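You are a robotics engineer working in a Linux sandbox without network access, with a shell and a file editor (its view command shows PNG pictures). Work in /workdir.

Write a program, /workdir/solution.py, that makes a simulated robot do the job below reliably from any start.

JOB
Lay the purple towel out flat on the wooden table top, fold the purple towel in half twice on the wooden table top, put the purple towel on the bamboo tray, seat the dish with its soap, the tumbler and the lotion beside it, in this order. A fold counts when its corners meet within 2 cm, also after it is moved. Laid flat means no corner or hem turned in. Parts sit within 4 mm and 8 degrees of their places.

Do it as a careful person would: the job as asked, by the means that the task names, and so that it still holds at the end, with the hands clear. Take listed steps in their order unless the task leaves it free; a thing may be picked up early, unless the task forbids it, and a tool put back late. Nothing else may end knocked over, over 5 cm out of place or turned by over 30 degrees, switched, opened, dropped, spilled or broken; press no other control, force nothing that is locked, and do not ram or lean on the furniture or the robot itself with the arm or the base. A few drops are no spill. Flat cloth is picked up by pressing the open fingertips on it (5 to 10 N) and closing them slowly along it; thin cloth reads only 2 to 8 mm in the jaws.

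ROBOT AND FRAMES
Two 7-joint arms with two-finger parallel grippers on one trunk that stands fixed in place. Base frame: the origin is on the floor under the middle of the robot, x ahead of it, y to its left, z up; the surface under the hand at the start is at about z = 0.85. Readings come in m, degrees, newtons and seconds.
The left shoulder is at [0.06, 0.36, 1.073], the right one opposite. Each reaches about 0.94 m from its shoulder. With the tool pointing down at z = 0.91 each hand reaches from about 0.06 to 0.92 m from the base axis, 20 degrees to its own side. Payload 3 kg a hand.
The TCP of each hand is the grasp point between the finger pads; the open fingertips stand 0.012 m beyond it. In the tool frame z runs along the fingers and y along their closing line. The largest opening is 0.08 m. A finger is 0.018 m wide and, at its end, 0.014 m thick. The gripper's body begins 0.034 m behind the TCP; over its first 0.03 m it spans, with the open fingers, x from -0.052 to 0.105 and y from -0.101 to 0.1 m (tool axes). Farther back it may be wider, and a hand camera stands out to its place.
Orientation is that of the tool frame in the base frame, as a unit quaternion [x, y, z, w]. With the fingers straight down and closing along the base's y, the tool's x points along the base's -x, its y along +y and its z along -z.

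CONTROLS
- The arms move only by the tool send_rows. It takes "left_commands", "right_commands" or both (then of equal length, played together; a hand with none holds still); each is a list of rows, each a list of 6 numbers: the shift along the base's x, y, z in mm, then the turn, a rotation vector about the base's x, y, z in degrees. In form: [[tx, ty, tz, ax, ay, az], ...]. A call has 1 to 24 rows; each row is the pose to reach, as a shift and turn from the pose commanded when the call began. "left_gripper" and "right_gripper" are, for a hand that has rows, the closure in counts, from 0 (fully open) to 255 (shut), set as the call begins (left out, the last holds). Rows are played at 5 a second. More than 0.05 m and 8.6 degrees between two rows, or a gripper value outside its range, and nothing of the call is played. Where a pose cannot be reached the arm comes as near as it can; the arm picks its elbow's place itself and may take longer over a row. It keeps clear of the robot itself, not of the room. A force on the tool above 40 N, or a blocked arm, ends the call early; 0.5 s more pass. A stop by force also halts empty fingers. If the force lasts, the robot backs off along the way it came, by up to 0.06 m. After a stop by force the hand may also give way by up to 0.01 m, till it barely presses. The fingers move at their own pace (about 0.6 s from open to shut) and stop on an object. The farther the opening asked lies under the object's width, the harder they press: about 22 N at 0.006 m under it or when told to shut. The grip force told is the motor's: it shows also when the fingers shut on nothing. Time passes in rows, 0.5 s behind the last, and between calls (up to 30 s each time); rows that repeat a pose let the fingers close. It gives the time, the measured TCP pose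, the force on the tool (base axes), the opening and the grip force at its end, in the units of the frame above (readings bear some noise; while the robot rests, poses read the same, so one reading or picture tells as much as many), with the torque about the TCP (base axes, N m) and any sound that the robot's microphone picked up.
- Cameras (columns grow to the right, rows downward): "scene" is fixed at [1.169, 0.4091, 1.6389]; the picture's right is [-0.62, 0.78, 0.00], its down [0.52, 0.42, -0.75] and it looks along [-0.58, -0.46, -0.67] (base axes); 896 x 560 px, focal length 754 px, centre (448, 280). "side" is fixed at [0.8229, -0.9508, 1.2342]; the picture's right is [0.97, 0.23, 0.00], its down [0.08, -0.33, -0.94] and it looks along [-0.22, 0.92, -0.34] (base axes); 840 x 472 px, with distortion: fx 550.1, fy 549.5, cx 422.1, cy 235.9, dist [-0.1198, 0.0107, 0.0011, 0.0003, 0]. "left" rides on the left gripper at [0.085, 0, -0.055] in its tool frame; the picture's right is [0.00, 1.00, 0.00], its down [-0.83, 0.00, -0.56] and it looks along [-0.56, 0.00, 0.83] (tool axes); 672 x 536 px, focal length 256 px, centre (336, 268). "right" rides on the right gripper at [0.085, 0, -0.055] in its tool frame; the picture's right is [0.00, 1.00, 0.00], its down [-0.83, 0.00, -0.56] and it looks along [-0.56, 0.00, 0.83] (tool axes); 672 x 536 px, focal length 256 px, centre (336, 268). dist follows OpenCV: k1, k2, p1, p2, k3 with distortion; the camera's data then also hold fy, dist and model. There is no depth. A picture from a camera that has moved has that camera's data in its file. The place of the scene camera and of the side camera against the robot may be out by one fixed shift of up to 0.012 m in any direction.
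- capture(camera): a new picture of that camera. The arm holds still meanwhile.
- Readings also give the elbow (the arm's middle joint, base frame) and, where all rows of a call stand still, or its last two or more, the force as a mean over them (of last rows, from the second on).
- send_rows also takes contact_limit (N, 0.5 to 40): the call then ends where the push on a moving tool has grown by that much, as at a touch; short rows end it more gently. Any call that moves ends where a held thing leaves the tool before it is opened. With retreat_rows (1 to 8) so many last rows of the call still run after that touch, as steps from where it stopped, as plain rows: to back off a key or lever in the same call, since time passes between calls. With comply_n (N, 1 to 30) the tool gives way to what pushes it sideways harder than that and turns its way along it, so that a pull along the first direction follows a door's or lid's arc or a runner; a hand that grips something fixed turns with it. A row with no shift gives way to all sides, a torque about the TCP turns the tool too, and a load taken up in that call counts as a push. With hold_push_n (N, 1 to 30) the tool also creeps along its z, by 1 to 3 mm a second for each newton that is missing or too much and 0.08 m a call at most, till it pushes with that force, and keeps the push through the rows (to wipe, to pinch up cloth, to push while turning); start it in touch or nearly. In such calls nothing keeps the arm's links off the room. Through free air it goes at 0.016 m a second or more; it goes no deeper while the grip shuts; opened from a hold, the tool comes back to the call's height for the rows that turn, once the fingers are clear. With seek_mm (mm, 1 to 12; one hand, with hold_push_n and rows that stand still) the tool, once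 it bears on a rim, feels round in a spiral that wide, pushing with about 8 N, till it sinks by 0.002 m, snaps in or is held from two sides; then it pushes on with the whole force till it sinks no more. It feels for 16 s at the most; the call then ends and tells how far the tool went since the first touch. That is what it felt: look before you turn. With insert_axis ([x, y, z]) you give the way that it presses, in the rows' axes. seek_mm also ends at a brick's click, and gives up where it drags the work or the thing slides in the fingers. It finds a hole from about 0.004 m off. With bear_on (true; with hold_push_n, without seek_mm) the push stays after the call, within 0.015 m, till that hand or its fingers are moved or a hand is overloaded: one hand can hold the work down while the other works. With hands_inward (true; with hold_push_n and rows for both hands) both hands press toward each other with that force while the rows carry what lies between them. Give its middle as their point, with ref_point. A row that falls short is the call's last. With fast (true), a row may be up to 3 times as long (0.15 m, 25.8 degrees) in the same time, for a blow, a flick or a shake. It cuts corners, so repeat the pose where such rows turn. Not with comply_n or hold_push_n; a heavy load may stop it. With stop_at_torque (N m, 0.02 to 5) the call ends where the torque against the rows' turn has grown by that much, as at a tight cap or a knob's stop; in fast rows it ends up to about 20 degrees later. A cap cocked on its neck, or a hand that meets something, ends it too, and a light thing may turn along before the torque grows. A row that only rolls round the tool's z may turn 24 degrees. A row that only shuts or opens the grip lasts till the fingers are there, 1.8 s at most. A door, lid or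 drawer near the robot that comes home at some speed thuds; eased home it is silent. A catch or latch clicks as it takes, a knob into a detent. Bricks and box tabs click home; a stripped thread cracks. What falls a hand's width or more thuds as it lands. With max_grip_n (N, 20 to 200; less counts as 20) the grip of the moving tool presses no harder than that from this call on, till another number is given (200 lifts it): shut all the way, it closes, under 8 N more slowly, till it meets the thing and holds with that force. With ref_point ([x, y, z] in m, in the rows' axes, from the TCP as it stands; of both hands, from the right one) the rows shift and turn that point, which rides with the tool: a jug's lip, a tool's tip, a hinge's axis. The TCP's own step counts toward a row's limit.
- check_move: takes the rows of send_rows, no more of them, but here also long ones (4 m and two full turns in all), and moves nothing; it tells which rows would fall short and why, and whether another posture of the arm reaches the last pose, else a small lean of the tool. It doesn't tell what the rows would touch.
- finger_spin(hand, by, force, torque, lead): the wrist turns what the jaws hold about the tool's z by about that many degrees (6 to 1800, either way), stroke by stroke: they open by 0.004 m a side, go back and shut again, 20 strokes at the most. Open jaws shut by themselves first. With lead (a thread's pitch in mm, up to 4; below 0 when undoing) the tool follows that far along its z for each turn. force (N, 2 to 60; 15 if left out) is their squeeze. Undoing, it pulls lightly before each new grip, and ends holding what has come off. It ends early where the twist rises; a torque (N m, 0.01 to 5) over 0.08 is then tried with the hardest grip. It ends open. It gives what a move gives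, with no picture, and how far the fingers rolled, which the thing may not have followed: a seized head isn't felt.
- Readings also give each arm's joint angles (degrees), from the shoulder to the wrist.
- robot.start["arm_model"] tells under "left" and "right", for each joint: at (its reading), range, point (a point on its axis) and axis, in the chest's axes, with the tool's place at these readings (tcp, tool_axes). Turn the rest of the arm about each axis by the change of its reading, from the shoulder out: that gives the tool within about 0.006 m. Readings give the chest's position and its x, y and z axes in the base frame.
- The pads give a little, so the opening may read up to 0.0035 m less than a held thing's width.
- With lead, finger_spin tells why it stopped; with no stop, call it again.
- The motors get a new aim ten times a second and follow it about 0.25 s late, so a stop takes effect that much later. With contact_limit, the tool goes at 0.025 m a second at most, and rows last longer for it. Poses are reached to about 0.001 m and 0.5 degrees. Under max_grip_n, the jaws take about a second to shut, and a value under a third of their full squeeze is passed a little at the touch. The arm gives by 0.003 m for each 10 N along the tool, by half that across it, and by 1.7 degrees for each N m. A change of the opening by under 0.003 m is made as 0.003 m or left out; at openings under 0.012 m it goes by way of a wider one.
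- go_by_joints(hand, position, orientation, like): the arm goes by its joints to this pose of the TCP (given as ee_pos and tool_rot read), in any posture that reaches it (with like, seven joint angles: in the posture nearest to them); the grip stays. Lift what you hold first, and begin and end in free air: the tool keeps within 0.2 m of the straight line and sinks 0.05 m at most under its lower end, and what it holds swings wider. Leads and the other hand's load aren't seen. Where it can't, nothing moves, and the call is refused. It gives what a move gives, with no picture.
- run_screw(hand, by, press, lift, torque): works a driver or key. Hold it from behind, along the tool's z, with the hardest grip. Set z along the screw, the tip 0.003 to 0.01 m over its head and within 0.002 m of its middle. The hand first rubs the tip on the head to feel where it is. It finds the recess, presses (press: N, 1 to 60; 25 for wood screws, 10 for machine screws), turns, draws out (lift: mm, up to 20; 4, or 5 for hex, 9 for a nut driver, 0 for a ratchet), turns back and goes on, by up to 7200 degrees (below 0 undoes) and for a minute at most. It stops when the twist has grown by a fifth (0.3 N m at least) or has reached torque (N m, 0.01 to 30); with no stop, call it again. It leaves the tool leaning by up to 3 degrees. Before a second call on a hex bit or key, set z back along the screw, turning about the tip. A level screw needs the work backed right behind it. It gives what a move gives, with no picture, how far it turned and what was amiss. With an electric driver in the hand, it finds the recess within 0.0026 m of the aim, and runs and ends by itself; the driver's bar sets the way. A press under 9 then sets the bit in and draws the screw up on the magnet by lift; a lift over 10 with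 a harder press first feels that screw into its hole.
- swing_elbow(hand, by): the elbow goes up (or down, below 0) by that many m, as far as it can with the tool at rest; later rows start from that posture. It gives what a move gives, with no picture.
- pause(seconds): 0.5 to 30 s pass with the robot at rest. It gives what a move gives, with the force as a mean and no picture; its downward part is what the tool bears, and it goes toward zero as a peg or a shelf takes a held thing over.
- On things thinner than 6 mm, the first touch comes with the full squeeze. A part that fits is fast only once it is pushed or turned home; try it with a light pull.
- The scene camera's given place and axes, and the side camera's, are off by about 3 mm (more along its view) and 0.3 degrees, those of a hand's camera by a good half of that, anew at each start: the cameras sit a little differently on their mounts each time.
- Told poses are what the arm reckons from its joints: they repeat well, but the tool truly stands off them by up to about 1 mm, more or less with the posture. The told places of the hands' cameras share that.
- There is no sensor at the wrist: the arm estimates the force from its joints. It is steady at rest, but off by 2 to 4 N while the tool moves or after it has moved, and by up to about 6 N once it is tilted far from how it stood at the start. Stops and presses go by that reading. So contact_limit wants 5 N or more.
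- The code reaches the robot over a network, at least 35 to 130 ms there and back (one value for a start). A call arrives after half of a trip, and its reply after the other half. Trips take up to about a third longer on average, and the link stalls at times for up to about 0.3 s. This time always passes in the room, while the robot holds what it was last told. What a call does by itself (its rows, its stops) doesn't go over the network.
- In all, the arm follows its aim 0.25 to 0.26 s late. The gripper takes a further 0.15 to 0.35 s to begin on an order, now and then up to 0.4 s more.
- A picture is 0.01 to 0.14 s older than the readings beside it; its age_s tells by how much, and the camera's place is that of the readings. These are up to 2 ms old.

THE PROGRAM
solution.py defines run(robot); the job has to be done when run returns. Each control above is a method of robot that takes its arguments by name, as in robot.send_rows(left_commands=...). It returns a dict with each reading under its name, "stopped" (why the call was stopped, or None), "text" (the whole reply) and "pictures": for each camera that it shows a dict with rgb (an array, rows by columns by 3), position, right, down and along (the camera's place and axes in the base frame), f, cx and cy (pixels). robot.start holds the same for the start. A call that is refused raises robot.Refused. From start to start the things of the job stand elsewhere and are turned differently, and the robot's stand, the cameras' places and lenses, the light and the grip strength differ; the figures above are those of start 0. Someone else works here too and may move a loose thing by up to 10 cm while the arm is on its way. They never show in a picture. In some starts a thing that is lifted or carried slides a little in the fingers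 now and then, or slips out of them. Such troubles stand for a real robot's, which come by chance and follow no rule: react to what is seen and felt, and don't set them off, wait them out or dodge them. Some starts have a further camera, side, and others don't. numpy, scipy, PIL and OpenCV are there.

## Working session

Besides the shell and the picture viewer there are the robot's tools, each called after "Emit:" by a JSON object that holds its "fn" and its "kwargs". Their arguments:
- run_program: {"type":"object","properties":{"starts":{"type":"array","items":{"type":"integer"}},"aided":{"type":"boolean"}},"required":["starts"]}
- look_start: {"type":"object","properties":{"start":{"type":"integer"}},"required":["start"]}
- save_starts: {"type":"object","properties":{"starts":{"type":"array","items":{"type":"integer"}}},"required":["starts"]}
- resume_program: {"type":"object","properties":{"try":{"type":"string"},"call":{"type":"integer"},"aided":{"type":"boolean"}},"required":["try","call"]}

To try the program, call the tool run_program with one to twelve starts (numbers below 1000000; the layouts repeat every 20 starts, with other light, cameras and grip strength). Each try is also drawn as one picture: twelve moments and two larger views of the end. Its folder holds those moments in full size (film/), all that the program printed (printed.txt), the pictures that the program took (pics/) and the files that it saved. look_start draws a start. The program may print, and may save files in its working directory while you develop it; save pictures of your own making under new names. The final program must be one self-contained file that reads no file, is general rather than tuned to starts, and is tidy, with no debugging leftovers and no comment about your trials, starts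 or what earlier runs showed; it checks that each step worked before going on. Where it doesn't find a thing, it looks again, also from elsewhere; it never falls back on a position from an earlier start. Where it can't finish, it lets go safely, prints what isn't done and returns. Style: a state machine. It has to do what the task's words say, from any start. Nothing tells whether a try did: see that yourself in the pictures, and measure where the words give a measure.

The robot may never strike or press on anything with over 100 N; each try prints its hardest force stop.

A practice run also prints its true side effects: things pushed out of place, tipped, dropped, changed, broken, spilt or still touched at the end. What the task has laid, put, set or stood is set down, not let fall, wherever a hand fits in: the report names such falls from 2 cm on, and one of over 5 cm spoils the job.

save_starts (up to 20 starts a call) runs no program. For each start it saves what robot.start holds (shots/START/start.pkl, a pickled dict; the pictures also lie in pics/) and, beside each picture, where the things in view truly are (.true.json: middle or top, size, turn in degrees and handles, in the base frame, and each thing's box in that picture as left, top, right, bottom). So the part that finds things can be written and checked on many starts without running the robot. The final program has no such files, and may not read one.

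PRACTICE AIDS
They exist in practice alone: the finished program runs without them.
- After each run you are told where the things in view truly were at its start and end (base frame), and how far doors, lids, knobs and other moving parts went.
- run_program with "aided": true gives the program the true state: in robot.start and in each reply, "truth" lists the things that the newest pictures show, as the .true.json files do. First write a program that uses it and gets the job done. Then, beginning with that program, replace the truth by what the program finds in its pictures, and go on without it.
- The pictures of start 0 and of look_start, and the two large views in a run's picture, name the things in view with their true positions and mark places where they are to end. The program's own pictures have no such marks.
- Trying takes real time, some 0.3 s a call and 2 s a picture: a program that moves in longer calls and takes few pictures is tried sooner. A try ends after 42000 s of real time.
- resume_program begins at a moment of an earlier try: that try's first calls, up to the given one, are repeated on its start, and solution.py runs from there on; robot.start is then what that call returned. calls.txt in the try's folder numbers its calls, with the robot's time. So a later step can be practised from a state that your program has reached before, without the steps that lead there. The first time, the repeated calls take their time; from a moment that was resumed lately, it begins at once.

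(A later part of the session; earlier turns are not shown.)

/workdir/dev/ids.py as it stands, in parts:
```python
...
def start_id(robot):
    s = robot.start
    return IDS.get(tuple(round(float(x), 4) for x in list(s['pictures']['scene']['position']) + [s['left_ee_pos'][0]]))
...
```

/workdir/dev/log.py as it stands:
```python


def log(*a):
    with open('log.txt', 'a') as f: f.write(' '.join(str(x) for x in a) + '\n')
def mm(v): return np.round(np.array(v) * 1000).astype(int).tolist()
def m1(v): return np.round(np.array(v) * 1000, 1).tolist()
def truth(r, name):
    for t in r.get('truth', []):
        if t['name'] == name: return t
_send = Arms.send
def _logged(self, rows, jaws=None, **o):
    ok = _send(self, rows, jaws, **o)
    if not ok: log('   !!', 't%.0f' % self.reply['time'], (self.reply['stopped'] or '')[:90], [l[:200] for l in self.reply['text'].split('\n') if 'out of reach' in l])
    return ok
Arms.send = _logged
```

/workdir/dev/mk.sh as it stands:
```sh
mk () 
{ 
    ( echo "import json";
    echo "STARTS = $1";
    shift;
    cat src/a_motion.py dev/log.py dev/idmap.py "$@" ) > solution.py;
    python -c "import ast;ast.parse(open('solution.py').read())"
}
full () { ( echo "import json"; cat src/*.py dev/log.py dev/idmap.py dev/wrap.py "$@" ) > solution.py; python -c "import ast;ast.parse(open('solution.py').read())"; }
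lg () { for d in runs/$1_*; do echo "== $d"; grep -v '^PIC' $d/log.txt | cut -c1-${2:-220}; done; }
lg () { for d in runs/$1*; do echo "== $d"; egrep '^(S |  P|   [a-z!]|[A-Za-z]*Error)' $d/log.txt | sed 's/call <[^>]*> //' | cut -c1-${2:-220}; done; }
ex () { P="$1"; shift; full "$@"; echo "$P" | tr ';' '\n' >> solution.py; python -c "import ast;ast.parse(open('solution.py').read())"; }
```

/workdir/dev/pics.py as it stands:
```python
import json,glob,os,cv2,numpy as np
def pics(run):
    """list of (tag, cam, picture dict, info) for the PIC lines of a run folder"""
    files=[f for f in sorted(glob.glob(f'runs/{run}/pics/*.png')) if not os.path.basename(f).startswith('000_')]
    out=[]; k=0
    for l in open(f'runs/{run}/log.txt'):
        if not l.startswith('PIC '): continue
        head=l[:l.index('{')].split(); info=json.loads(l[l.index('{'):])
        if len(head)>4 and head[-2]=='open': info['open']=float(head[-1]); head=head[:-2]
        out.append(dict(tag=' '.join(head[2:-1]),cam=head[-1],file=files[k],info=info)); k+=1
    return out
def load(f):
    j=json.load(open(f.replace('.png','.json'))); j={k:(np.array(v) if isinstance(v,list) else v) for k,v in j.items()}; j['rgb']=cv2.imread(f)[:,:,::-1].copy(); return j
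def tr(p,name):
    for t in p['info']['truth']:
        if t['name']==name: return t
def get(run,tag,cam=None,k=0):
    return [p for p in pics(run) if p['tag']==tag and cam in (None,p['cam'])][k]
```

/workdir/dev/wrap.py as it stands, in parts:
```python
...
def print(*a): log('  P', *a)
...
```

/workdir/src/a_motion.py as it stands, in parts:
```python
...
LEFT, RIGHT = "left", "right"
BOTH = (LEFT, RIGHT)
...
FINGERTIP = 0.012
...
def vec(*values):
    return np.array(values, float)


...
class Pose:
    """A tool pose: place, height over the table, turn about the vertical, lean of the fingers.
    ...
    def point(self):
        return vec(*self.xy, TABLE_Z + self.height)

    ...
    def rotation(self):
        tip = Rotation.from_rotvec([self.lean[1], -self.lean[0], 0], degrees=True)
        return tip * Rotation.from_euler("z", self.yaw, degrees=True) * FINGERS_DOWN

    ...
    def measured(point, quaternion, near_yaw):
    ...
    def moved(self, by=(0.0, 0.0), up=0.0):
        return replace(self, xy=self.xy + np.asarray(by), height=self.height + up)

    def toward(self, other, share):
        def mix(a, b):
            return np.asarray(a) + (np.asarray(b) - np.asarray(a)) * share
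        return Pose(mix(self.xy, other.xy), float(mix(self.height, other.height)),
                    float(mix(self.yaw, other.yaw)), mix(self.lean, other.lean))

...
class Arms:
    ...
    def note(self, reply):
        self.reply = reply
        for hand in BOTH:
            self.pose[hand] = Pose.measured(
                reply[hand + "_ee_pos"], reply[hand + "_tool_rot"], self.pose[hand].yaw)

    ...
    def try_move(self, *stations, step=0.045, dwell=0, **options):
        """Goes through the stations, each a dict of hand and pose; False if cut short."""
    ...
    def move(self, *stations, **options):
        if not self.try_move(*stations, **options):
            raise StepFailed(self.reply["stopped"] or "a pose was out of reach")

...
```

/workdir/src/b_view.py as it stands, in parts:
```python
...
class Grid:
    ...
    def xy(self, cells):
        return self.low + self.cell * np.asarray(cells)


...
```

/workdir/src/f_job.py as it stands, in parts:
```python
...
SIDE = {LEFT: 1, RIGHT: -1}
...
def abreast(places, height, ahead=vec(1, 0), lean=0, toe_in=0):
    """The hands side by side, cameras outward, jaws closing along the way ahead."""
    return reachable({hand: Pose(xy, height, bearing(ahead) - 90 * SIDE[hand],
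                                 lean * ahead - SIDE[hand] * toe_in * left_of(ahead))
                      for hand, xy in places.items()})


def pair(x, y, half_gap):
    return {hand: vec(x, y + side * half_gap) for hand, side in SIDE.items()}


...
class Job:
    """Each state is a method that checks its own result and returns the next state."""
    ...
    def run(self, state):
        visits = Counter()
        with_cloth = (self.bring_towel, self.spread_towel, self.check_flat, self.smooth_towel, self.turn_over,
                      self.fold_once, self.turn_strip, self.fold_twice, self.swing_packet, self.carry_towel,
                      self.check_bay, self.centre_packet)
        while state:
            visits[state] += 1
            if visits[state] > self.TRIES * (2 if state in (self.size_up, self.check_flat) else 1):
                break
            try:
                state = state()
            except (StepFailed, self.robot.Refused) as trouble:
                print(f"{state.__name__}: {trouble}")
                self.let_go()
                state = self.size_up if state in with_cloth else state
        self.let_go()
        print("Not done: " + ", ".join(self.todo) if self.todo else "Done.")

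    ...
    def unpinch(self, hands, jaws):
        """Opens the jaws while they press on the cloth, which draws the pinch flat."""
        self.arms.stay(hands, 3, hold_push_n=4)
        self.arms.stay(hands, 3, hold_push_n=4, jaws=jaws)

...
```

```bash
cd /workdir
cat > dev/brief.py <<'E'
"""python dev/brief.py RUN  -> failures and fold offsets per start"""
import sys,glob,re
for d in sorted(glob.glob(f'runs/{sys.argv[1]}*')):
    L=[l.rstrip() for l in open(d+'/log.txt') if not l.startswith('PIC')]
    print('==',d.split('/')[-1]); last=None;n=0
    for l in L:
        m=re.match(r'S (fold_once|fold_twice|check_bay) (\w+) (t\S+) c0 (\[.*?\]) rel (\[\[.*\]\]) d01.* max (\d+) xy (\d+) top (\d+) open (\S+)',l); o=None
        if m and m[2]=='ok':
            r=eval(m[5]); xy=lambda a,b=(0,0,0):(a[0]-b[0],a[1]-b[1])
            o=f'  {m[1]} c1-c0 {xy(r[0])} c2-c3 {xy(r[1],r[2])}'+('' if m[1]=='fold_once' else f' c0-c3 {xy((0,0),r[2])} c1-c2 {xy(r[0],r[1])} xy {m[7]} 3d {m[6]} top {m[8]} open {m[9]}')
        elif l.startswith('  P') or 'Error' in l or l.startswith('   !!') and 'as much as was asked' not in l: o=re.sub(r't\d+ ','',l)[:170]
        if o and o==last: n+=1; continue
        if o:
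            if n: print(f'     (x{n+1})')
            print(o); last=o; n=0
E
python dev/brief.py 026
```

```text
== 026_start100
  fold_once c1-c0 (1, -3) c2-c3 (6, 7)
  fold_twice c1-c0 (-9, -4) c2-c3 (7, -8) c0-c3 (6, 2) c1-c2 (-10, 6) xy 12 3d 19 top 39 open 0.27
  check_bay c1-c0 (2, -7) c2-c3 (10, 8) c0-c3 (-1, 1) c1-c2 (-9, -14) xy 17 3d 22 top 55 open 0.24
   !!  ['right hand out of reach, approached as far as the arm can: row 11 (row 11: the arm is stretched; short by 0.016 m and 3.0 degrees)']
  P seat_soap: a pose was out of reach
   !!  ['right hand out of reach, approached as far as the arm can: row 3 (row 3: the arm is stretched; short by 0.03 m and 0.0 degrees)']
  P seat_soap: the soap is no longer there
     (x2)
   !!  ['right hand out of reach, approached as far as the arm can: row 22 (row 22: joint 7 at its end (1 is at the shoulder); short by 0.002 m and 4.0 degrees)']
  P seat_soap: a pose was out of reach
   !!  ['right hand out of reach, approached as far as the arm can: row 1 (row 1: joint 7 at its end (1 is at the shoulder); short by 0.003 m and 8.0 degrees)']
  P seat_soap: a pose was out of reach
  P Not done: seat the soap, seat the tumbler, seat the lotion
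== 026_start101
  fold_once c1-c0 (-2, -6) c2-c3 (5, 4)
  fold_twice c1-c0 (-11, -2) c2-c3 (4, -5) c0-c3 (5, -1) c1-c2 (-10, 2) xy 11 3d 19 top 33 open 0.27
  check_bay c1-c0 (0, -9) c2-c3 (7, 6) c0-c3 (3, -3) c1-c2 (-4, -18) xy 18 3d 24 top 41 open 0.27
   !!  ['right hand out of reach, approached as far as the arm can: row 11 (row 11: joint 2, 7 at its end (1 is at the shoulder); short by 0.001 m and 7.0 degrees)']
  P seat_lotion: a pose was out of reach
   !!  ['right hand out of reach, approached as far as the arm can: row 1 (row 1: joint 2, 7 at its end (1 is at the shoulder); short by 0.006 m and 6.0 degrees)']
  P seat_lotion: a pose was out of reach
   !!  ['right hand out of reach, approached as far as the arm can: row 1 (row 1: joint 2, 7 at its end (1 is at the shoulder); short by 0.008 m and 7.0 degrees)']
  P seat_lotion: a pose was out of reach
   !!  ['right hand out of reach, approached as far as the arm can: row 1 (row 1: joint 2, 7 at its end (1 is at the shoulder); short by 0.008 m and 7.0 degrees)']
  P seat_lotion: a pose was out of reach
   !!  ['right hand out of reach, approached as far as the arm can: row 1 (row 1: joint 2, 7 at its end (1 is at the shoulder); short by 0.008 m and 7.0 degrees)']
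  P seat_lotion: a pose was out of reach
  P Not done: seat the lotion
== 026_start102
  fold_once c1-c0 (1, -8) c2-c3 (10, 11)
  fold_twice c1-c0 (-4, -3) c2-c3 (8, -9) c0-c3 (2, 0) c1-c2 (-10, 6) xy 12 3d 19 top 38 open 0.28
  check_bay c1-c0 (1, -7) c2-c3 (11, 18) c0-c3 (2, -3) c1-c2 (-8, -28) xy 29 3d 34 top 44 open 0.28
  P Done.
== 026_start103
  fold_once c1-c0 (3, -2) c2-c3 (2, 6)
  fold_twice c1-c0 (-10, -1) c2-c3 (4, -5) c0-c3 (3, 6) c1-c2 (-11, 10) xy 15 3d 22 top 36 open 0.27
  check_bay c1-c0 (-2, -7) c2-c3 (4, 9) c0-c3 (0, -5) c1-c2 (-6, -21) xy 22 3d 27 top 58 open 0.20
   !!  ['right hand out of reach, approached as far as the arm can: row 23 (row 23: joint 2, 7 at its end (1 is at the shoulder); short by 0.002 m and 3.0 degrees)']
  P seat_soap: a pose was out of reach
   !!  ['right hand out of reach, approached as far as the arm can: row 1 (row 1: joint 2, 7 at its end (1 is at the shoulder); short by 0.002 m and 7.0 degrees)']
  P seat_soap: a pose was out of reach
   !!  ['right hand out of reach, approached as far as the arm can: row 1 (row 1: joint 2, 7 at its end (1 is at the shoulder); short by 0.002 m and 7.0 degrees)']
  P seat_soap: a pose was out of reach
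   !!  ['right hand out of reach, approached as far as the arm can: row 1 (row 1: joint 2, 7 at its end (1 is at the shoulder); short by 0.002 m and 7.0 degrees)']
  P seat_soap: a pose was out of reach
   !!  ['right hand out of reach, approached as far as the arm can: row 1 (row 1: joint 2, 7 at its end (1 is at the shoulder); short by 0.002 m and 7.0 degrees)']
  P seat_soap: a pose was out of reach
  P Not done: seat the soap, seat the tumbler, seat the lotion
== 026_start104
  fold_once c1-c0 (-1, -6) c2-c3 (5, 3)
  fold_twice c1-c0 (-11, 1) c2-c3 (2, -6) c0-c3 (4, 1) c1-c2 (-9, 8) xy 12 3d 20 top 37 open 0.28
  check_bay c1-c0 (-3, -10) c2-c3 (8, 4) c0-c3 (3, -5) c1-c2 (-8, -19) xy 21 3d 26 top 48 open 0.26
  P Done.
== 026_start105
  fold_once c1-c0 (-3, -6) c2-c3 (4, 5)
  fold_twice c1-c0 (-10, -2) c2-c3 (6, -4) c0-c3 (11, 4) c1-c2 (-5, 6) xy 12 3d 18 top 34 open 0.27
  check_bay c1-c0 (-1, -9) c2-c3 (6, 7) c0-c3 (0, 2) c1-c2 (-7, -14) xy 16 3d 22 top 43 open 0.28
  P Done.
== 026_start106
   !!  ['left hand out of reach, approached as far as the arm can: row 8 (row 8: joint 5, 6 at its end (1 is at the shoulder); short by 0.011 m and 3.0 degrees)']
  P fold_once: a pose was out of reach
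   !!  ['left hand out of reach, approached as far as the arm can: row 2 (row 2: joint 5, 6 at its end (1 is at the shoulder); short by 0.019 m and 1.0 degrees)']
   !!  ['left hand out of reach, approached as far as the arm can: row 3 (row 3: joint 5, 6 at its end (1 is at the shoulder); short by 0.012 m and 0.0 degrees)']
   !!  ['left hand out of reach, approached as far as the arm can: row 1 (row 1: joint 5, 6 at its end (1 is at the shoulder); short by 0.03 m and 6.0 degrees)']
  P size_up: a pose was out of reach
   !!  ['left hand out of reach, approached as far as the arm can: row 1 (row 1: joint 5, 6 at its end (1 is at the shoulder); short by 0.021 m and 0.0 degrees)']
   !!  ['left hand out of reach, approached as far as the arm can: row 1 (row 1: joint 5, 6 at its end (1 is at the shoulder); short by 0.029 m and 6.0 degrees)']
  P size_up: a pose was out of reach
   !!  ['left hand out of reach, approached as far as the arm can: row 1 (row 1: joint 5, 6 at its end (1 is at the shoulder); short by 0.035 m and 1.0 degrees)']
   !!  ['left hand out of reach, approached as far as the arm can: row 1 (row 1: joint 5, 6 at its end (1 is at the shoulder); short by 0.027 m and 7.0 degrees)']
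  P size_up: a pose was out of reach
   !!  ['left hand out of reach, approached as far as the arm can: row 1 (row 1: joint 5, 6 at its end (1 is at the shoulder); short by 0.033 m and 0.0 degrees)']
   !!  ['left hand out of reach, approached as far as the arm can: row 1 (row 1: joint 5, 6 at its end (1 is at the shoulder); short by 0.026 m and 7.0 degrees)']
  P size_up: a pose was out of reach
   !!  ['left hand out of reach, approached as far as the arm can: row 1 (row 1: joint 5, 6 at its end (1 is at the shoulder); short by 0.032 m and 0.0 degrees)']
   !!  ['left hand out of reach, approached as far as the arm can: row 1 (row 1: joint 5, 6 at its end (1 is at the shoulder); short by 0.025 m and 7.0 degrees)']
  P size_up: a pose was out of reach
   !!  ['left hand out of reach, approached as far as the arm can: row 1 (row 1: joint 5, 6 at its end (1 is at the shoulder); short by 0.03 m and 0.0 degrees)']
   !!  ['left hand out of reach, approached as far as the arm can: row 1 (row 1: joint 5, 6 at its end (1 is at the shoulder); short by 0.025 m and 7.0 degrees)']
  P size_up: a pose was out of reach
   !!  ['left hand out of reach, approached as far as the arm can: row 1 (row 1: joint 5, 6 at its end (1 is at the shoulder); short by 0.029 m and 0.0 degrees)']
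   !!  ['left hand out of reach, approached as far as the arm can: row 1 (row 1: joint 5, 6 at its end (1 is at the shoulder); short by 0.025 m and 7.0 degrees)']
  P size_up: a pose was out of reach
   !!  ['left hand out of reach, approached as far as the arm can: row 1 (row 1: joint 5, 6 at its end (1 is at the shoulder); short by 0.029 m and 0.0 degrees)']
   !!  ['left hand out of reach, approached as far as the arm can: row 1 (row 1: joint 5, 6 at its end (1 is at the shoulder); short by 0.026 m and 7.0 degrees)']
  P size_up: a pose was out of reach
   !!  ['left hand out of reach, approached as far as the arm can: row 1 (row 1: joint 5, 6 at its end (1 is at the shoulder); short by 0.029 m and 0.0 degrees)']
   !!  ['left hand out of reach, approached as far as the arm can: row 1 (row 1: joint 5, 6 at its end (1 is at the shoulder); short by 0.026 m and 7.0 degrees)']
  P size_up: a pose was out of reach
   !!  ['left hand out of reach, approached as far as the arm can: row 1 (row 1: joint 5, 6 at its end (1 is at the shoulder); short by 0.029 m and 0.0 degrees)']
   !!  ['left hand out of reach, approached as far as the arm can: row 1 (row 1: joint 5, 6 at its end (1 is at the shoulder); short by 0.026 m and 7.0 degrees)']
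  P size_up: a pose was out of reach
   !!  ['left hand out of reach, approached as far as the arm can: row 1 (row 1: joint 5, 6 at its end (1 is at the shoulder); short by 0.029 m and 0.0 degrees)']
     (x2)
  P Not done: fold it once, fold it twice, turn it toward the tray, put it on the tray, seat the dish, seat the soap, seat the tumbler, seat the lotion
== 026_start107
  fold_once c1-c0 (-3, -5) c2-c3 (2, 5)
  fold_twice c1-c0 (-9, 0) c2-c3 (5, -4) c0-c3 (5, 3) c1-c2 (-9, 7) xy 11 3d 20 top 35 open 0.28
  check_bay c1-c0 (-3, -8) c2-c3 (6, 20) c0-c3 (-2, 1) c1-c2 (-11, -27) xy 29 3d 33 top 48 open 0.27
   !! stopped in row 4 (right hand): the held thing left the tool; the commanded pose is now the []
  P seat_lotion: stopped in row 4 (right hand): the held thing left the tool; the commanded pose is now the measured one
  P seat_lotion: the lotion is not to be seen standing
     (x4)
  P Not done: seat the lotion
== 026_start112
  P fold_once: the hem could not be brought over the table's edge
     (x2)
   !! stopped in row 2 (right hand): the force on the tool passed its limit at 52 N (the reading []
  P check_flat: stopped in row 2 (right hand): the force on the tool passed its limit at 52 N (the readings are from after the stop); the commanded pose is now the measur
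  P fold_once: the hem could not be brought over the table's edge
   !! stopped in row 2 (right hand): the force on the tool passed its limit at 53 N (the reading []
  P check_flat: stopped in row 2 (right hand): the force on the tool passed its limit at 53 N (the readings are from after the stop); the commanded pose is now the measur
  P Not done: fold it once, fold it twice, turn it toward the tray, put it on the tray, seat the dish, seat the soap, seat the tumbler, seat the lotion
== 026_start113
  P spread_towel: the hem's corners could not be pinched alone
  fold_once c1-c0 (0, -5) c2-c3 (-9, 11)
  fold_twice c1-c0 (-12, -2) c2-c3 (9, 5) c0-c3 (8, 11) c1-c2 (-13, 4) xy 14 3d 22 top 35 open 0.27
  check_bay c1-c0 (1, -12) c2-c3 (-4, 12) c0-c3 (-9, 3) c1-c2 (-4, -21) xy 21 3d 27 top 56 open 0.22
   !!  ['right hand out of reach, approached as far as the arm can: row 10 (row 10: joint 2, 7 at its end (1 is at the shoulder); short by 0.001 m and 4.0 degrees)']
  P seat_lotion: a pose was out of reach
   !!  ['right hand out of reach, approached as far as the arm can: row 1 (row 1: joint 2, 7 at its end (1 is at the shoulder); short by 0.005 m and 5.0 degrees)']
  P seat_lotion: a pose was out of reach
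   !!  ['right hand out of reach, approached as far as the arm can: row 1 (row 1: joint 2, 7 at its end (1 is at the shoulder); short by 0.008 m and 8.0 degrees)']
  P seat_lotion: a pose was out of reach
   !!  ['right hand out of reach, approached as far as the arm can: row 1 (row 1: joint 2, 7 at its end (1 is at the shoulder); short by 0.007 m and 8.0 degrees)']
  P seat_lotion: a pose was out of reach
   !!  ['right hand out of reach, approached as far as the arm can: row 1 (row 1: joint 2, 7 at its end (1 is at the shoulder); short by 0.007 m and 8.0 degrees)']
  P seat_lotion: a pose was out of reach
  P Not done: seat the lotion
== 026_start117
  fold_once c1-c0 (-10, 6) c2-c3 (4, -7)
  fold_twice c1-c0 (13, 17) c2-c3 (-5, -5) c0-c3 (5, 14) c1-c2 (23, 36) xy 43 3d 43 top 37 open 0.27
  check_bay c1-c0 (-18, 22) c2-c3 (13, -27) c0-c3 (1, -26) c1-c2 (-30, 23) xy 38 3d 38 top 60 open 0.20
   !!  ['right hand out of reach, approached as far as the arm can: row 23 (row 23: joint 2, 7 at its end (1 is at the shoulder); short by 0.001 m and 4.0 degrees)']
  P seat_soap: a pose was out of reach
   !!  ['right hand out of reach, approached as far as the arm can: row 1 (row 1: joint 2, 7 at its end (1 is at the shoulder); short by 0.002 m and 7.0 degrees)']
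  P seat_soap: a pose was out of reach
   !!  ['right hand out of reach, approached as far as the arm can: row 1 (row 1: joint 2, 7 at its end (1 is at the shoulder); short by 0.002 m and 7.0 degrees)']
  P seat_soap: a pose was out of reach
   !!  ['right hand out of reach, approached as far as the arm can: row 1 (row 1: joint 2, 7 at its end (1 is at the shoulder); short by 0.002 m and 7.0 degrees)']
  P seat_soap: a pose was out of reach
   !!  ['right hand out of reach, approached as far as the arm can: row 1 (row 1: joint 2, 7 at its end (1 is at the shoulder); short by 0.002 m and 7.0 degrees)']
  P seat_soap: a pose was out of reach
  P Not done: seat the soap, seat the tumbler, seat the lotion
== 026_start118
   !!  ['left hand out of reach, approached as far as the arm can: row 5 (row 5: joint 4 at its end (1 is at the shoulder); short by 0.021 m and 5.0 degrees)']
  P fold_once: a pose was out of reach
   !!  ['left hand out of reach, approached as far as the arm can: row 1 (row 1: joint 4 at its end (1 is at the shoulder); short by 0.024 m and 0.0 degrees)']
   !!  ['left hand out of reach, approached as far as the arm can: row 5 (row 5: the arm would meet the other arm; short by 0.011 m and 2.0 degrees)']
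  P size_up: a pose was out of reach
   !!  ['left hand out of reach, approached as far as the arm can: row 5 (row 5: joint 4 at its end (1 is at the shoulder); short by 0.021 m and 5.0 degrees)']
  P fold_once: a pose was out of reach
   !!  ['left hand out of reach, approached as far as the arm can: row 1 (row 1: joint 4 at its end (1 is at the shoulder); short by 0.022 m and 0.0 degrees)']
   !!  ['left hand out of reach, approached as far as the arm can: row 5 (row 5: the arm would meet the other arm; short by 0.011 m and 2.0 degrees)']
  P size_up: a pose was out of reach
   !!  ["left hand out of reach, approached as far as the arm can: row 7 (row 7: the arm would meet the robot's body; short by 0.034 m and 0.0 degrees)"]
  P fold_once: a pose was out of reach
   !!  ['left hand out of reach, approached as far as the arm can: row 3 (row 3: joint 6, 7 at its end (1 is at the shoulder); short by 0.02 m and 5.0 degrees)']
  P size_up: a pose was out of reach
   !!  ['left hand out of reach, approached as far as the arm can: row 1 (row 1: joint 6, 7 at its end (1 is at the shoulder); short by 0.026 m and 7.0 degrees)']
  P size_up: a pose was out of reach
   !!  ['left hand out of reach, approached as far as the arm can: row 1 (row 1: joint 6, 7 at its end (1 is at the shoulder); short by 0.026 m and 7.0 degrees)']
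  P size_up: a pose was out of reach
   !!  ['left hand out of reach, approached as far as the arm can: row 1 (row 1: joint 6, 7 at its end (1 is at the shoulder); short by 0.026 m and 7.0 degrees)']
  P size_up: a pose was out of reach
   !!  ['left hand out of reach, approached as far as the arm can: row 1 (row 1: joint 6, 7 at its end (1 is at the shoulder); short by 0.026 m and 7.0 degrees)']
  P size_up: a pose was out of reach
   !!  ['left hand out of reach, approached as far as the arm can: row 1 (row 1: joint 6, 7 at its end (1 is at the shoulder); short by 0.026 m and 7.0 degrees)']
  P size_up: a pose was out of reach
  P Not done: fold it once, fold it twice, turn it toward the tray, put it on the tray, seat the dish, seat the soap, seat the tumbler, seat the lotion
```

```bash
cd /workdir
python - <<'E'
import pickle,numpy as np
st=pickle.load(open('shots/0/start.pkl','rb'))
m=st['arm_model']['right']; print(type(m), m.keys() if isinstance(m,dict) else len(m))
for j in (m['joints'] if isinstance(m,dict) and 'joints' in m else m): print(j)
E
grep -v '^PIC' runs/026_start112/log.txt | sed -n 5,24p | cut -c1-190; for s in 100 101 102 103 104 105 107 113; do echo -n "$s "; grep 'pinch 0.08' runs/026_start$s/log.txt | tr '\n' ' '; grep grasp runs/026_start$s/log.txt | cut -c9- | uniq | tr '\n' ';'; echo; done
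```

```text
<class 'dict'> dict_keys(['at', 'range', 'point', 'axis', 'slides', 'tcp', 'tool_axes'])
at
range
point
axis
slides
tcp
tool_axes
   pinch 0.032 [5.7]
   pinch_top_layer [4.3, 4.1]
S spread_towel ok t24-69 c0 [141, 92, 3] rel [[8, -3, 18], [3, 279, 24], [-72, 284, 0]] d01 20 d32 79 max 298 xy 298 top 33 open 0.31 sides [98, 276, 102, 289]
S check_flat ok t69-72 c0 [54, 4, 3] rel [[353, 29, 2], [329, 322, 2], [-19, 297, 0]] d01 354 d32 349 max 460 xy 460 top 8 open 1.00 sides [354, 291, 343, 294]
   draw_to [-40, -50]
   draw_to [10, 19]
   draw_to [9, 18]
   draw_to [8, 15]
   scoop_near_hem [79.9, 79.8] hem [[6, 33], [6, 13]] c0 [-18, -2, -11] rel [[346, 53, 16], [301, 346, 17], [8, 290, -51]] d01 350 d32 306 max 459 xy 459 top 7 open 0.94 sides [345, 294, 288
S fold_once FAIL t72-109 c0 [-18, -2, -11] rel [[346, 53, 16], [301, 346, 17], [8, 290, -51]] d01 350 d32 306 max 459 xy 459 top 7 open 0.94 sides [345, 294, 288, 305]
  P fold_once: the hem could not be brought over the table's edge
S size_up ok t111-112 c0 [-18, -2, -11] rel [[346, 53, 16], [301, 346, 17], [8, 290, -51]] d01 350 d32 306 max 459 xy 459 top 7 open 0.94 sides [342, 293, 286, 305]
   draw_to [4, 10]
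S check_flat ok t112-122 c0 [-18, -2, -11] rel [[346, 53, 16], [301, 346, 17], [8, 290, -51]] d01 350 d32 306 max 459 xy 459 top 7 open 0.94 sides [341, 293, 285, 305]
   draw_to [9, -17]
S check_flat ok t122-132 c0 [21, -8, 3] rel [[352, 65, 1], [299, 353, 3], [-45, 288, -22]] d01 358 d32 351 max 463 xy 463 top 7 open 1.00 sides [357, 289, 329, 293]
S check_flat ok t132-135 c0 [28, 8, 3] rel [[356, 40, 1], [335, 334, 4], [-23, 297, 0]] d01 358 d32 360 max 473 xy 473 top 8 open 1.00 sides [358, 291, 356, 294]
   draw_to [-13, -26]
   draw_to [10, 20]
   draw_to [8, 19]
100    pinch 0.08 [14.4]  dish h 0.02 p 0 -89>-0; soap h 0.025 p -30 36>-0; soap h 0.025 p -10 10>-0; soap h 0.025 p 0 188>180; soap h 0.025 p -10 9>-0;
101    pinch 0.08 [14.3]  dish h 0.02 p 0 88>-0; soap h 0.025 p -30 33>-0; tumbler h 0.064 p 0 60>60; lotion h 0.057 p 0 180>180;
102    pinch 0.08 [17.9]  dish h 0.02 p 0 -89>0; soap h 0.025 p 0 36>0; tumbler h 0.064 p 0 60>60; lotion h 0.057 p 0 150>150;
103    pinch 0.08 [17.0]  dish h 0.02 p 0 88>180; soap h 0.025 p -30 33>-0;
104    pinch 0.08 [14.8]  dish h 0.02 p 0 87>0; soap h 0.025 p -30 32>0; tumbler h 0.064 p 0 60>60; lotion h 0.057 p -10 150>150;
105    pinch 0.08 [14.9]  dish h 0.02 p 0 -86>0; soap h 0.025 p -30 39>0; tumbler h 0.064 p 0 60>60; lotion h 0.057 p -10 150>150;
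107    pinch 0.08 [15.4]  dish h 0.02 p 0 -86>0; soap h 0.025 p -30 38>0; tumbler h 0.064 p 0 60>60; lotion h 0.057 p 0 150>150;
113    pinch 0.08 [17.0]  dish h 0.02 p 0 -88>0; soap h 0.025 p 0 -82>-90; tumbler h 0.064 p 0 60>60; lotion h 0.057 p 0 180>180;
```

```bash
cd /workdir && python - <<'E'
import pickle,numpy as np
st=pickle.load(open('shots/0/start.pkl','rb'))
np.set_printoptions(precision=3,suppress=True,linewidth=150)
for h in ('right','left'):
    m=st['arm_model'][h]; print(h,'at',m['at'],'\nrange',m['range'])
m=st['arm_model']['right']; print(np.c_[np.array(m['point']),np.array(m['axis'])],m['tcp'])
print([k for k in st if 'joint' in k or 'elbow' in k])
E
cat dev/kin.py; grep -v '^PIC' runs/026_start117/log.txt | sed -n 3,18p | cut -c1-200; grep -v '^PIC' runs/026_start107/log.txt | tail -14 | head -5| cut -c1-200;  sed -n 172,180p runs/026_start107/calls.txt
```

```text
right at [-6.45, -11.99, 0.07, 118.39, 0.01, 73.67, -6.47] 
range [[-164.0, 164.0], [-99.0, 99.0], [-164.0, 164.0], [6.0, 174.0], [-164.0, 164.0], [-33.0, 179.0], [-209.0, 119.0]]
left at [17.46, -3.65, 4.71, 114.69, 0.5, 68.97, 22.24] 
range [[-164.0, 164.0], [-99.0, 99.0], [-164.0, 164.0], [6.0, 174.0], [-164.0, 164.0], [-33.0, 179.0], [-209.0, 119.0]]
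[[ 0.06  -0.36   0.     0.     0.     1.   ]
 [ 0.06  -0.36   0.     0.112  0.994  0.   ]
 [-0.005 -0.353  0.309 -0.206  0.023  0.978]
 [ 0.075 -0.362  0.326  0.111  0.994 -0.   ]
 [ 0.464 -0.405  0.297  0.953 -0.107 -0.282]
 [ 0.464 -0.405  0.297  0.111  0.994 -0.   ]
 [ 0.551 -0.415  0.19  -0.001  0.    -1.   ]] [0.5514, -0.4149, 0.0899]
['left_joint angles', 'left_elbow', 'right_joint angles', 'right_elbow']
import numpy as np
from scipy.spatial.transform import Rotation as Rot
class Kin:
    def __init__(s, start, h):
        m = start['arm_model'][h]
        s.q0 = np.radians(m['at']); s.lim = np.radians(m['range']); s.pt = np.array(m['point']) + start['chest position']
        s.ax = np.array(m['axis']); s.ax /= np.linalg.norm(s.ax, axis=1)[:, None]
        s.tcp = np.array(m['tcp']) + start['chest position']; s.R0 = Rot.from_quat(start[h + '_tool_rot']).as_matrix()
    def fk(s, q):
        R = np.eye(3); t = np.zeros(3); P = []; A = []
        for i in range(7):
            P.append(R @ s.pt[i] + t); A.append(R @ s.ax[i])
            Q = Rot.from_rotvec(s.ax[i] * (q[i] - s.q0[i])).as_matrix()
            t = R @ (s.pt[i] - Q @ s.pt[i]) + t; R = R @ Q
        return R @ s.tcp + t, R @ s.R0, np.array(P), np.array(A)
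    def ik(s, p, R, q=None):
        q = s.q0.copy() if q is None else q.copy()
        for _ in range(150):
            x, M, P, A = s.fk(q)
            e = np.r_[p - x, 0.3 * (R * Rot.from_matrix(M).inv()).as_rotvec()]
            if np.linalg.norm(e) < 2e-4: break
            J = np.r_[np.cross(A, x - P).T, 0.3 * A.T]
            d = J.T @ np.linalg.solve(J @ J.T + 1e-3 * np.eye(6), e)
            q = np.clip(q + d * min(1, 0.2 / np.abs(d).max()), s.lim[:, 0], s.lim[:, 1])
        return np.degrees(q), np.linalg.norm(e)
S bring_towel ok t8-23 c0 [148, -55, 3] rel [[7, -3, 18], [-2, 282, 24], [-76, 285, 0]] d01 20 d32 78 max 300 xy 300 top 33 open 0.31 sides [101, 285, 104, 301]
   pinch 0.03 [4.2, 4.4]
   pinch_top_layer [4.2, 4.4]
S spread_towel ok t23-48 c0 [148, -55, 3] rel [[7, -3, 18], [-2, 282, 24], [-76, 285, 0]] d01 20 d32 78 max 300 xy 300 top 33 open 0.31 sides [101, 285, 104, 301]
S check_flat ok t48-50 c0 [27, -118, 3] rel [[302, 60, 0], [362, 288, 3], [12, 298, 0]] d01 308 d32 350 max 463 xy 463 top 17 open 0.99 sides [346, 247, 353, 299]
   draw_to [-38, -26]
S smooth_towel ok t50-58 c0 [27, -118, 3] rel [[302, 60, 0], [362, 288, 3], [12, 298, 0]] d01 308 d32 350 max 463 xy 463 top 17 open 0.99 sides [346, 247, 353, 299]
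S check_flat ok t58-59 c0 [9, -119, 3] rel [[318, 61, 0], [359, 299, 4], [0, 296, 0]] d01 324 d32 359 max 467 xy 467 top 19 open 1.00 sides [366, 246, 363, 296]
   draw_to [-9, -9]
   scoop_near_hem [2.6, 2.9] hem [[18, 21], [15, 21]] c0 [-22, -119, -7] rel [[327, 60, 10], [357, 301, 14], [3, 294, -4]] d01 333 d32 355 max 467 xy 467 top 19 open 1.00 sides [361, 254, 354, 301]
S turn_over ok t59-91 c0 [-22, -119, -7] rel [[327, 60, 10], [357, 301, 14], [3, 294, -4]] d01 333 d32 355 max 467 xy 467 top 19 open 1.00 sides [361, 254, 354, 301]
S check_flat ok t91-94 c0 [419, -112, 4] rel [[-360, -5, 3], [-366, 294, -1], [-7, 283, 1]] d01 360 d32 359 max 469 xy 469 top 11 open 1.00 sides [359, 284, 364, 300]
   draw_to [-51, -57]
   draw_to [17, 25]
   scoop_near_hem [2.9, 2.6] hem [[22, 27], [15, 27]] c0 [338, -121, 4] rel [[-359, 7, 0], [-357, 303, -18], [-5, 296, 1]] d01 359 d32 353 max 469 xy 468 top 6 open 1.00 sides [362, 295, 348, 301]
S fold_once ok t94-132 c0 [248, -123, 3] rel [[-10, 6, 6], [1, 291, 13], [-3, 298, 1]] d01 13 d32 14 max 298 xy 298 top 22 open 0.52 sides [177, 293, 176, 302]
   grasp lotion h 0.057 p 0 150>150
   !! t242 stopped in row 4 (right hand): the held thing left the tool; the commanded pose is now the []
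S seat_lotion FAIL t228-242 dish [-67.0, -107.0, 15.0] y90 | soap [-66.0, -107.0, 27.0] y-90 | tumbler [20.0, -107.0, 45.0] y-86 | lotion [-205.0, -164.0, 44.0] y-87
  P seat_lotion: stopped in row 4 (right hand): the held thing left the tool; the commanded pose is now the measured one
S seat_lotion FAIL t244-252 dish [-67.0, -107.0, 15.0] y90 | soap [-66.0, -107.0, 27.0] y-90 | tumbler [20.0, -107.0, 45.0] y-86 | lotion [-203.0, -222.0, 18.0] y48
172 253.3 s send_rows
173 254.1 s send_rows
174 255.7 s send_rows
175 255.8 s capture
176 257.1 s send_rows
177 257.2 s capture
178 259.2 s send_rows
179 259.3 s capture
180 260.2 s send_rows
```

```bash
cd /workdir && grep -v '^PIC' runs/026_start117/log.txt | sed -n 19,23p | cut -c1-220; cat > /tmp/t.py <<'E'
import sys; sys.path.insert(0,'/workdir/dev')
from vt import *; from kin import Kin
st=pickle.load(open('shots/0/start.pkl','rb'))
def chain(hand,poses):
    k=Kin(st,hand); q=None; cur=Pose.measured(st[hand+'_ee_pos'],st[hand+'_tool_rot'],0); worst=[]
    for p in poses:
        for t in np.linspace(0,1,9)[1:]:
            m=cur.toward(p,t); qd,e=k.ik(m.point,m.rotation.as_matrix(),q); q=np.radians(qd)
        cur=p; worst.append((np.round(qd).astype(int).tolist(),round(e*1000)))
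    return worst
def sc(hand,xy,h,lean,toe):
    pose=Pose(xy,h,-90*SIDE[hand],vec(lean,-SIDE[hand]*toe)); tip=pose.rotation.apply([0,-SIDE[hand]*.04,FINGERTIP]); return pose.moved(-tip[:2],-tip[2])
for name,x,y in (('113',.375,.2),('106',.375,.25),('118',.375,.3),('101',.425,.25),('e.435 ty-.1',.425,.3)):
    for lean,toe in ((45,8),(45,-10),(45,-20),(38,8),(38,-10),(32,8)) if name in('118','106') else ((45,8),):
        print(name,lean,toe,*chain(LEFT,[Pose(vec(x+.12,y-.04),.18,-90),sc(LEFT,vec(x-.038,y),.05,lean,toe),sc(LEFT,vec(x-.038,y),-.03,lean,toe)])[1:])
E
python /tmp/t.py
```

```text
S turn_strip ok t132-145 c0 [-19, -116, -7] rel [[1, 12, 8], [287, 17, 22], [292, 22, 11]] d01 14 d32 13 max 293 xy 293 top 21 open 0.52 sides [284, 172, 306, 186]
   scoop_near_hem [4.9, 4.2] hem [[75, 86], [29, 18]] c0 [-19, -116, -7] rel [[1, 12, 8], [287, 17, 22], [292, 22, 11]] d01 14 d32 13 max 293 xy 293 top 21 open 0.52 sides [284, 172, 306, 186]
S fold_twice ok t145-166 c0 [202, -82, 18] rel [[13, 17, -9], [-10, -19, -3], [-5, -14, -14]] d01 23 d32 13 max 43 xy 43 top 37 open 0.27 sides [128, 187, 140, 185]
S swing_packet ok t166-178 c0 [202, -82, 18] rel [[13, 17, -9], [-10, -19, -3], [-5, -14, -14]] d01 23 d32 13 max 43 xy 43 top 37 open 0.27 sides [128, 187, 140, 185]
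   pinch 0.08 [16.4]Traceback (most recent call last):
  File "/tmp/t.py", line 15, in <module>
    print(name,lean,toe,*chain(LEFT,[Pose(vec(x+.12,y-.04),.18,-90),sc(LEFT,vec(x-.038,y),.05,lean,toe),sc(LEFT,vec(x-.038,y),-.03,lean,toe)])[1:])
                         ~~~~~^^^^^^^^^^^^^^^^^^^^^^^^^^^^^^^^^^^^^^^^^^^^^^^^^^^^^^^^^^^^^^^^^^^^^^^^^^^^^^^^^^^^^^^^^^^^^^^^^^^^^^^^^^^^^^^^
  File "/tmp/t.py", line 8, in chain
    m=cur.toward(p,t); qd,e=k.ik(m.point,m.rotation.as_matrix(),q); q=np.radians(qd)
                            ~~~~^^^^^^^^^^^^^^^^^^^^^^^^^^^^^^^^^^
  File "/workdir/dev/kin.py", line 20, in ik
    e = np.r_[p - x, 0.3 * (R * Rot.from_matrix(M).inv()).as_rotvec()]
                            ~~^~~~~~~~~~~~~~~~~~~~~~~~~~
TypeError: unsupported operand type(s) for *: 'float' and 'scipy.spatial.transform._rotation.Rotation'
```

```bash
cd /workdir && sed -i 's/m.rotation.as_matrix(),q/m.rotation,q/' /tmp/t.py && python /tmp/t.py
```

```text
113 45 8 ([-36, -52, 65, 174, -46, -33, -1], 96) ([-68, -42, 117, 174, 0, -33, -24], 78)
106 45 8 ([-37, -47, 54, 174, -45, -33, -17], 149) ([-89, -34, 124, 174, 0, -33, -40], 119)
106 45 -10 ([-13, -39, 37, 174, -102, 4, 35], 13) ([-9, -12, 38, 171, -125, 28, 62], 0)
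106 45 -20 ([9, -34, 26, 174, -80, 26, 16], 35) ([6, -8, 30, 170, -106, 39, 46], 0)
106 38 8 ([-43, -40, 50, 174, -60, -33, -13], 95) ([-104, -19, 131, 174, -1, -33, -56], 74)
106 38 -10 ([8, -32, 12, 174, -85, 15, 9], 34) ([8, -9, 15, 169, -120, 24, 49], 0)
106 32 8 ([22, -24, -23, 171, -115, 1, 23], 0) ([71, -9, -61, 163, -157, 13, 74], 0)
118 45 8 ([27, -36, -38, 174, -151, 10, 46], 12) ([65, -37, -86, 174, -164, 32, 41], 20)
118 45 -10 ([-13, -37, 26, 174, -127, 4, 50], 5) ([-7, -13, 27, 173, -140, 27, 67], 0)
118 45 -20 ([4, -41, 17, 174, -91, 21, 14], 92) ([-32, -18, 60, 172, -120, 27, 57], 0)
118 38 8 ([30, -34, -46, 174, -131, 7, 21], 1) ([68, -29, -82, 171, -158, 23, 44], 0)
118 38 -10 ([-5, -35, 9, 174, -99, 7, 12], 49) ([0, -11, 13, 170, -134, 21, 55], 0)
118 32 8 ([24, -29, -42, 174, -112, 2, 3], 2) ([72, -30, -88, 168, -146, 19, 31], 0)
101 45 8 ([-40, -20, 60, 174, -11, -33, -54], 76) ([-112, -26, 136, 174, 0, -33, -55], 137)
e.435 ty-.1 45 8 ([-32, -14, 35, 174, -17, -33, -66], 90) ([-5, 19, 13, 174, 1, -33, -85], 146)
```

```bash
cd /workdir && cat > dev/k1.py <<'E'
def jn(a, h): return np.round(a.reply[h + '_joint angles']).astype(int).tolist()
def chk(job, stations):
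    a = job.arms; o = {}
    for hand in stations[0]:
        now = a.pose[hand]
        o[hand + '_commands'] = [[*((s[hand].point - now.point) * 1000).tolist(), *(s[hand].rotation * now.rotation.inv()).as_rotvec(degrees=True).tolist()] for s in stations]
    return job.robot.check_move(**o)['text']
def sc(hand, xy, h, lean, toe, op=0.08):
    pose = Pose(xy, h, -90 * SIDE[hand], vec(lean, -SIDE[hand] * toe)); tip = pose.rotation.apply([0, -SIDE[hand] * op / 2, FINGERTIP]); return pose.moved(-tip[:2], -tip[2])
def f1(e, y, gap, lean, toe, half):
    ys = {LEFT: y + gap, RIGHT: y - gap}; toes = {LEFT: toe, RIGHT: 8}
    S = lambda x, h, op=.08: {k: sc(k, vec(e + x, ys[k]), h, lean, toes[k], op) for k in BOTH}
    H = lambda x, h, l=0: {k: Pose(vec(e + x, ys[k]), h, -90 * SIDE[k], vec(l, -SIDE[k] * toes[k])) for k in BOTH}
    return [S(-.036, .05), S(-.036, -.03), S(-.005, -.03), S(-.005, .004), S(-.005, .004, .01), H(.01, .075, lean * 2 / 3), H(.02, half + .02), H(.06, half), H(half + .02, .07), H(half + .07, .026)]
def run(robot):
    job = Job(robot); a = job.arms; s = start_id(robot); log('start', s)
    if s in (6, 18, 13):
        e = .375; ty = {6: -.15, 18: -.1, 13: -.2}[s]; y = max(0, ty + .28)
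        a.move(abreast(pair(e + .12, y, .09), .185)); log('see', jn(a, LEFT), jn(a, RIGHT))
        for lean in (45, 38, 32):
            for toe in (8, 0, -8, -16, -24):
                log('F1', lean, toe, chk(job, f1(e, y, .125, lean, toe, .18)).replace('\n', ' ')[:330])
        for lean in (45, 38, 32):
            log('F2', lean, 8, chk(job, f1(e, ty + .235, .063, lean, 8, .15)).replace('\n', ' ')[:330])
    else:
        e, t = .425, -.27
        a.move({RIGHT: Pose(vec(e + .13, t - .06), .22)}); log('see', jn(a, RIGHT))
        for p in (Pose(vec(.52, -.174), .1, 88), Pose(vec(.647, -.379), .1, 150), Pose(vec(.647, -.379), .1, 180), Pose(vec(.607, -.379), .135, 180)):
            a.try_move({RIGHT: p}); log(p.yaw, jn(a, RIGHT), a.reply['time'])
        for yaw in (150, 120, 90, 60, 30, 0):
            a.try_move({RIGHT: Pose(vec(e + .13, t - .06), .22, yaw)}); log(yaw, jn(a, RIGHT), a.reply['time'])
        p = Pose(vec(e + .13, t - .06), .22, 0)
        r = robot.go_by_joints(hand=RIGHT, position=p.point.tolist(), orientation=p.rotation.as_quat().tolist(), like=[0, 0, 0, 120, 0, 70, 0]); a.note(r); log(jn(a, RIGHT), r['text'][:300])
E
source dev/mk.sh; full dev/k1.py
```

```text
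(no output)
```

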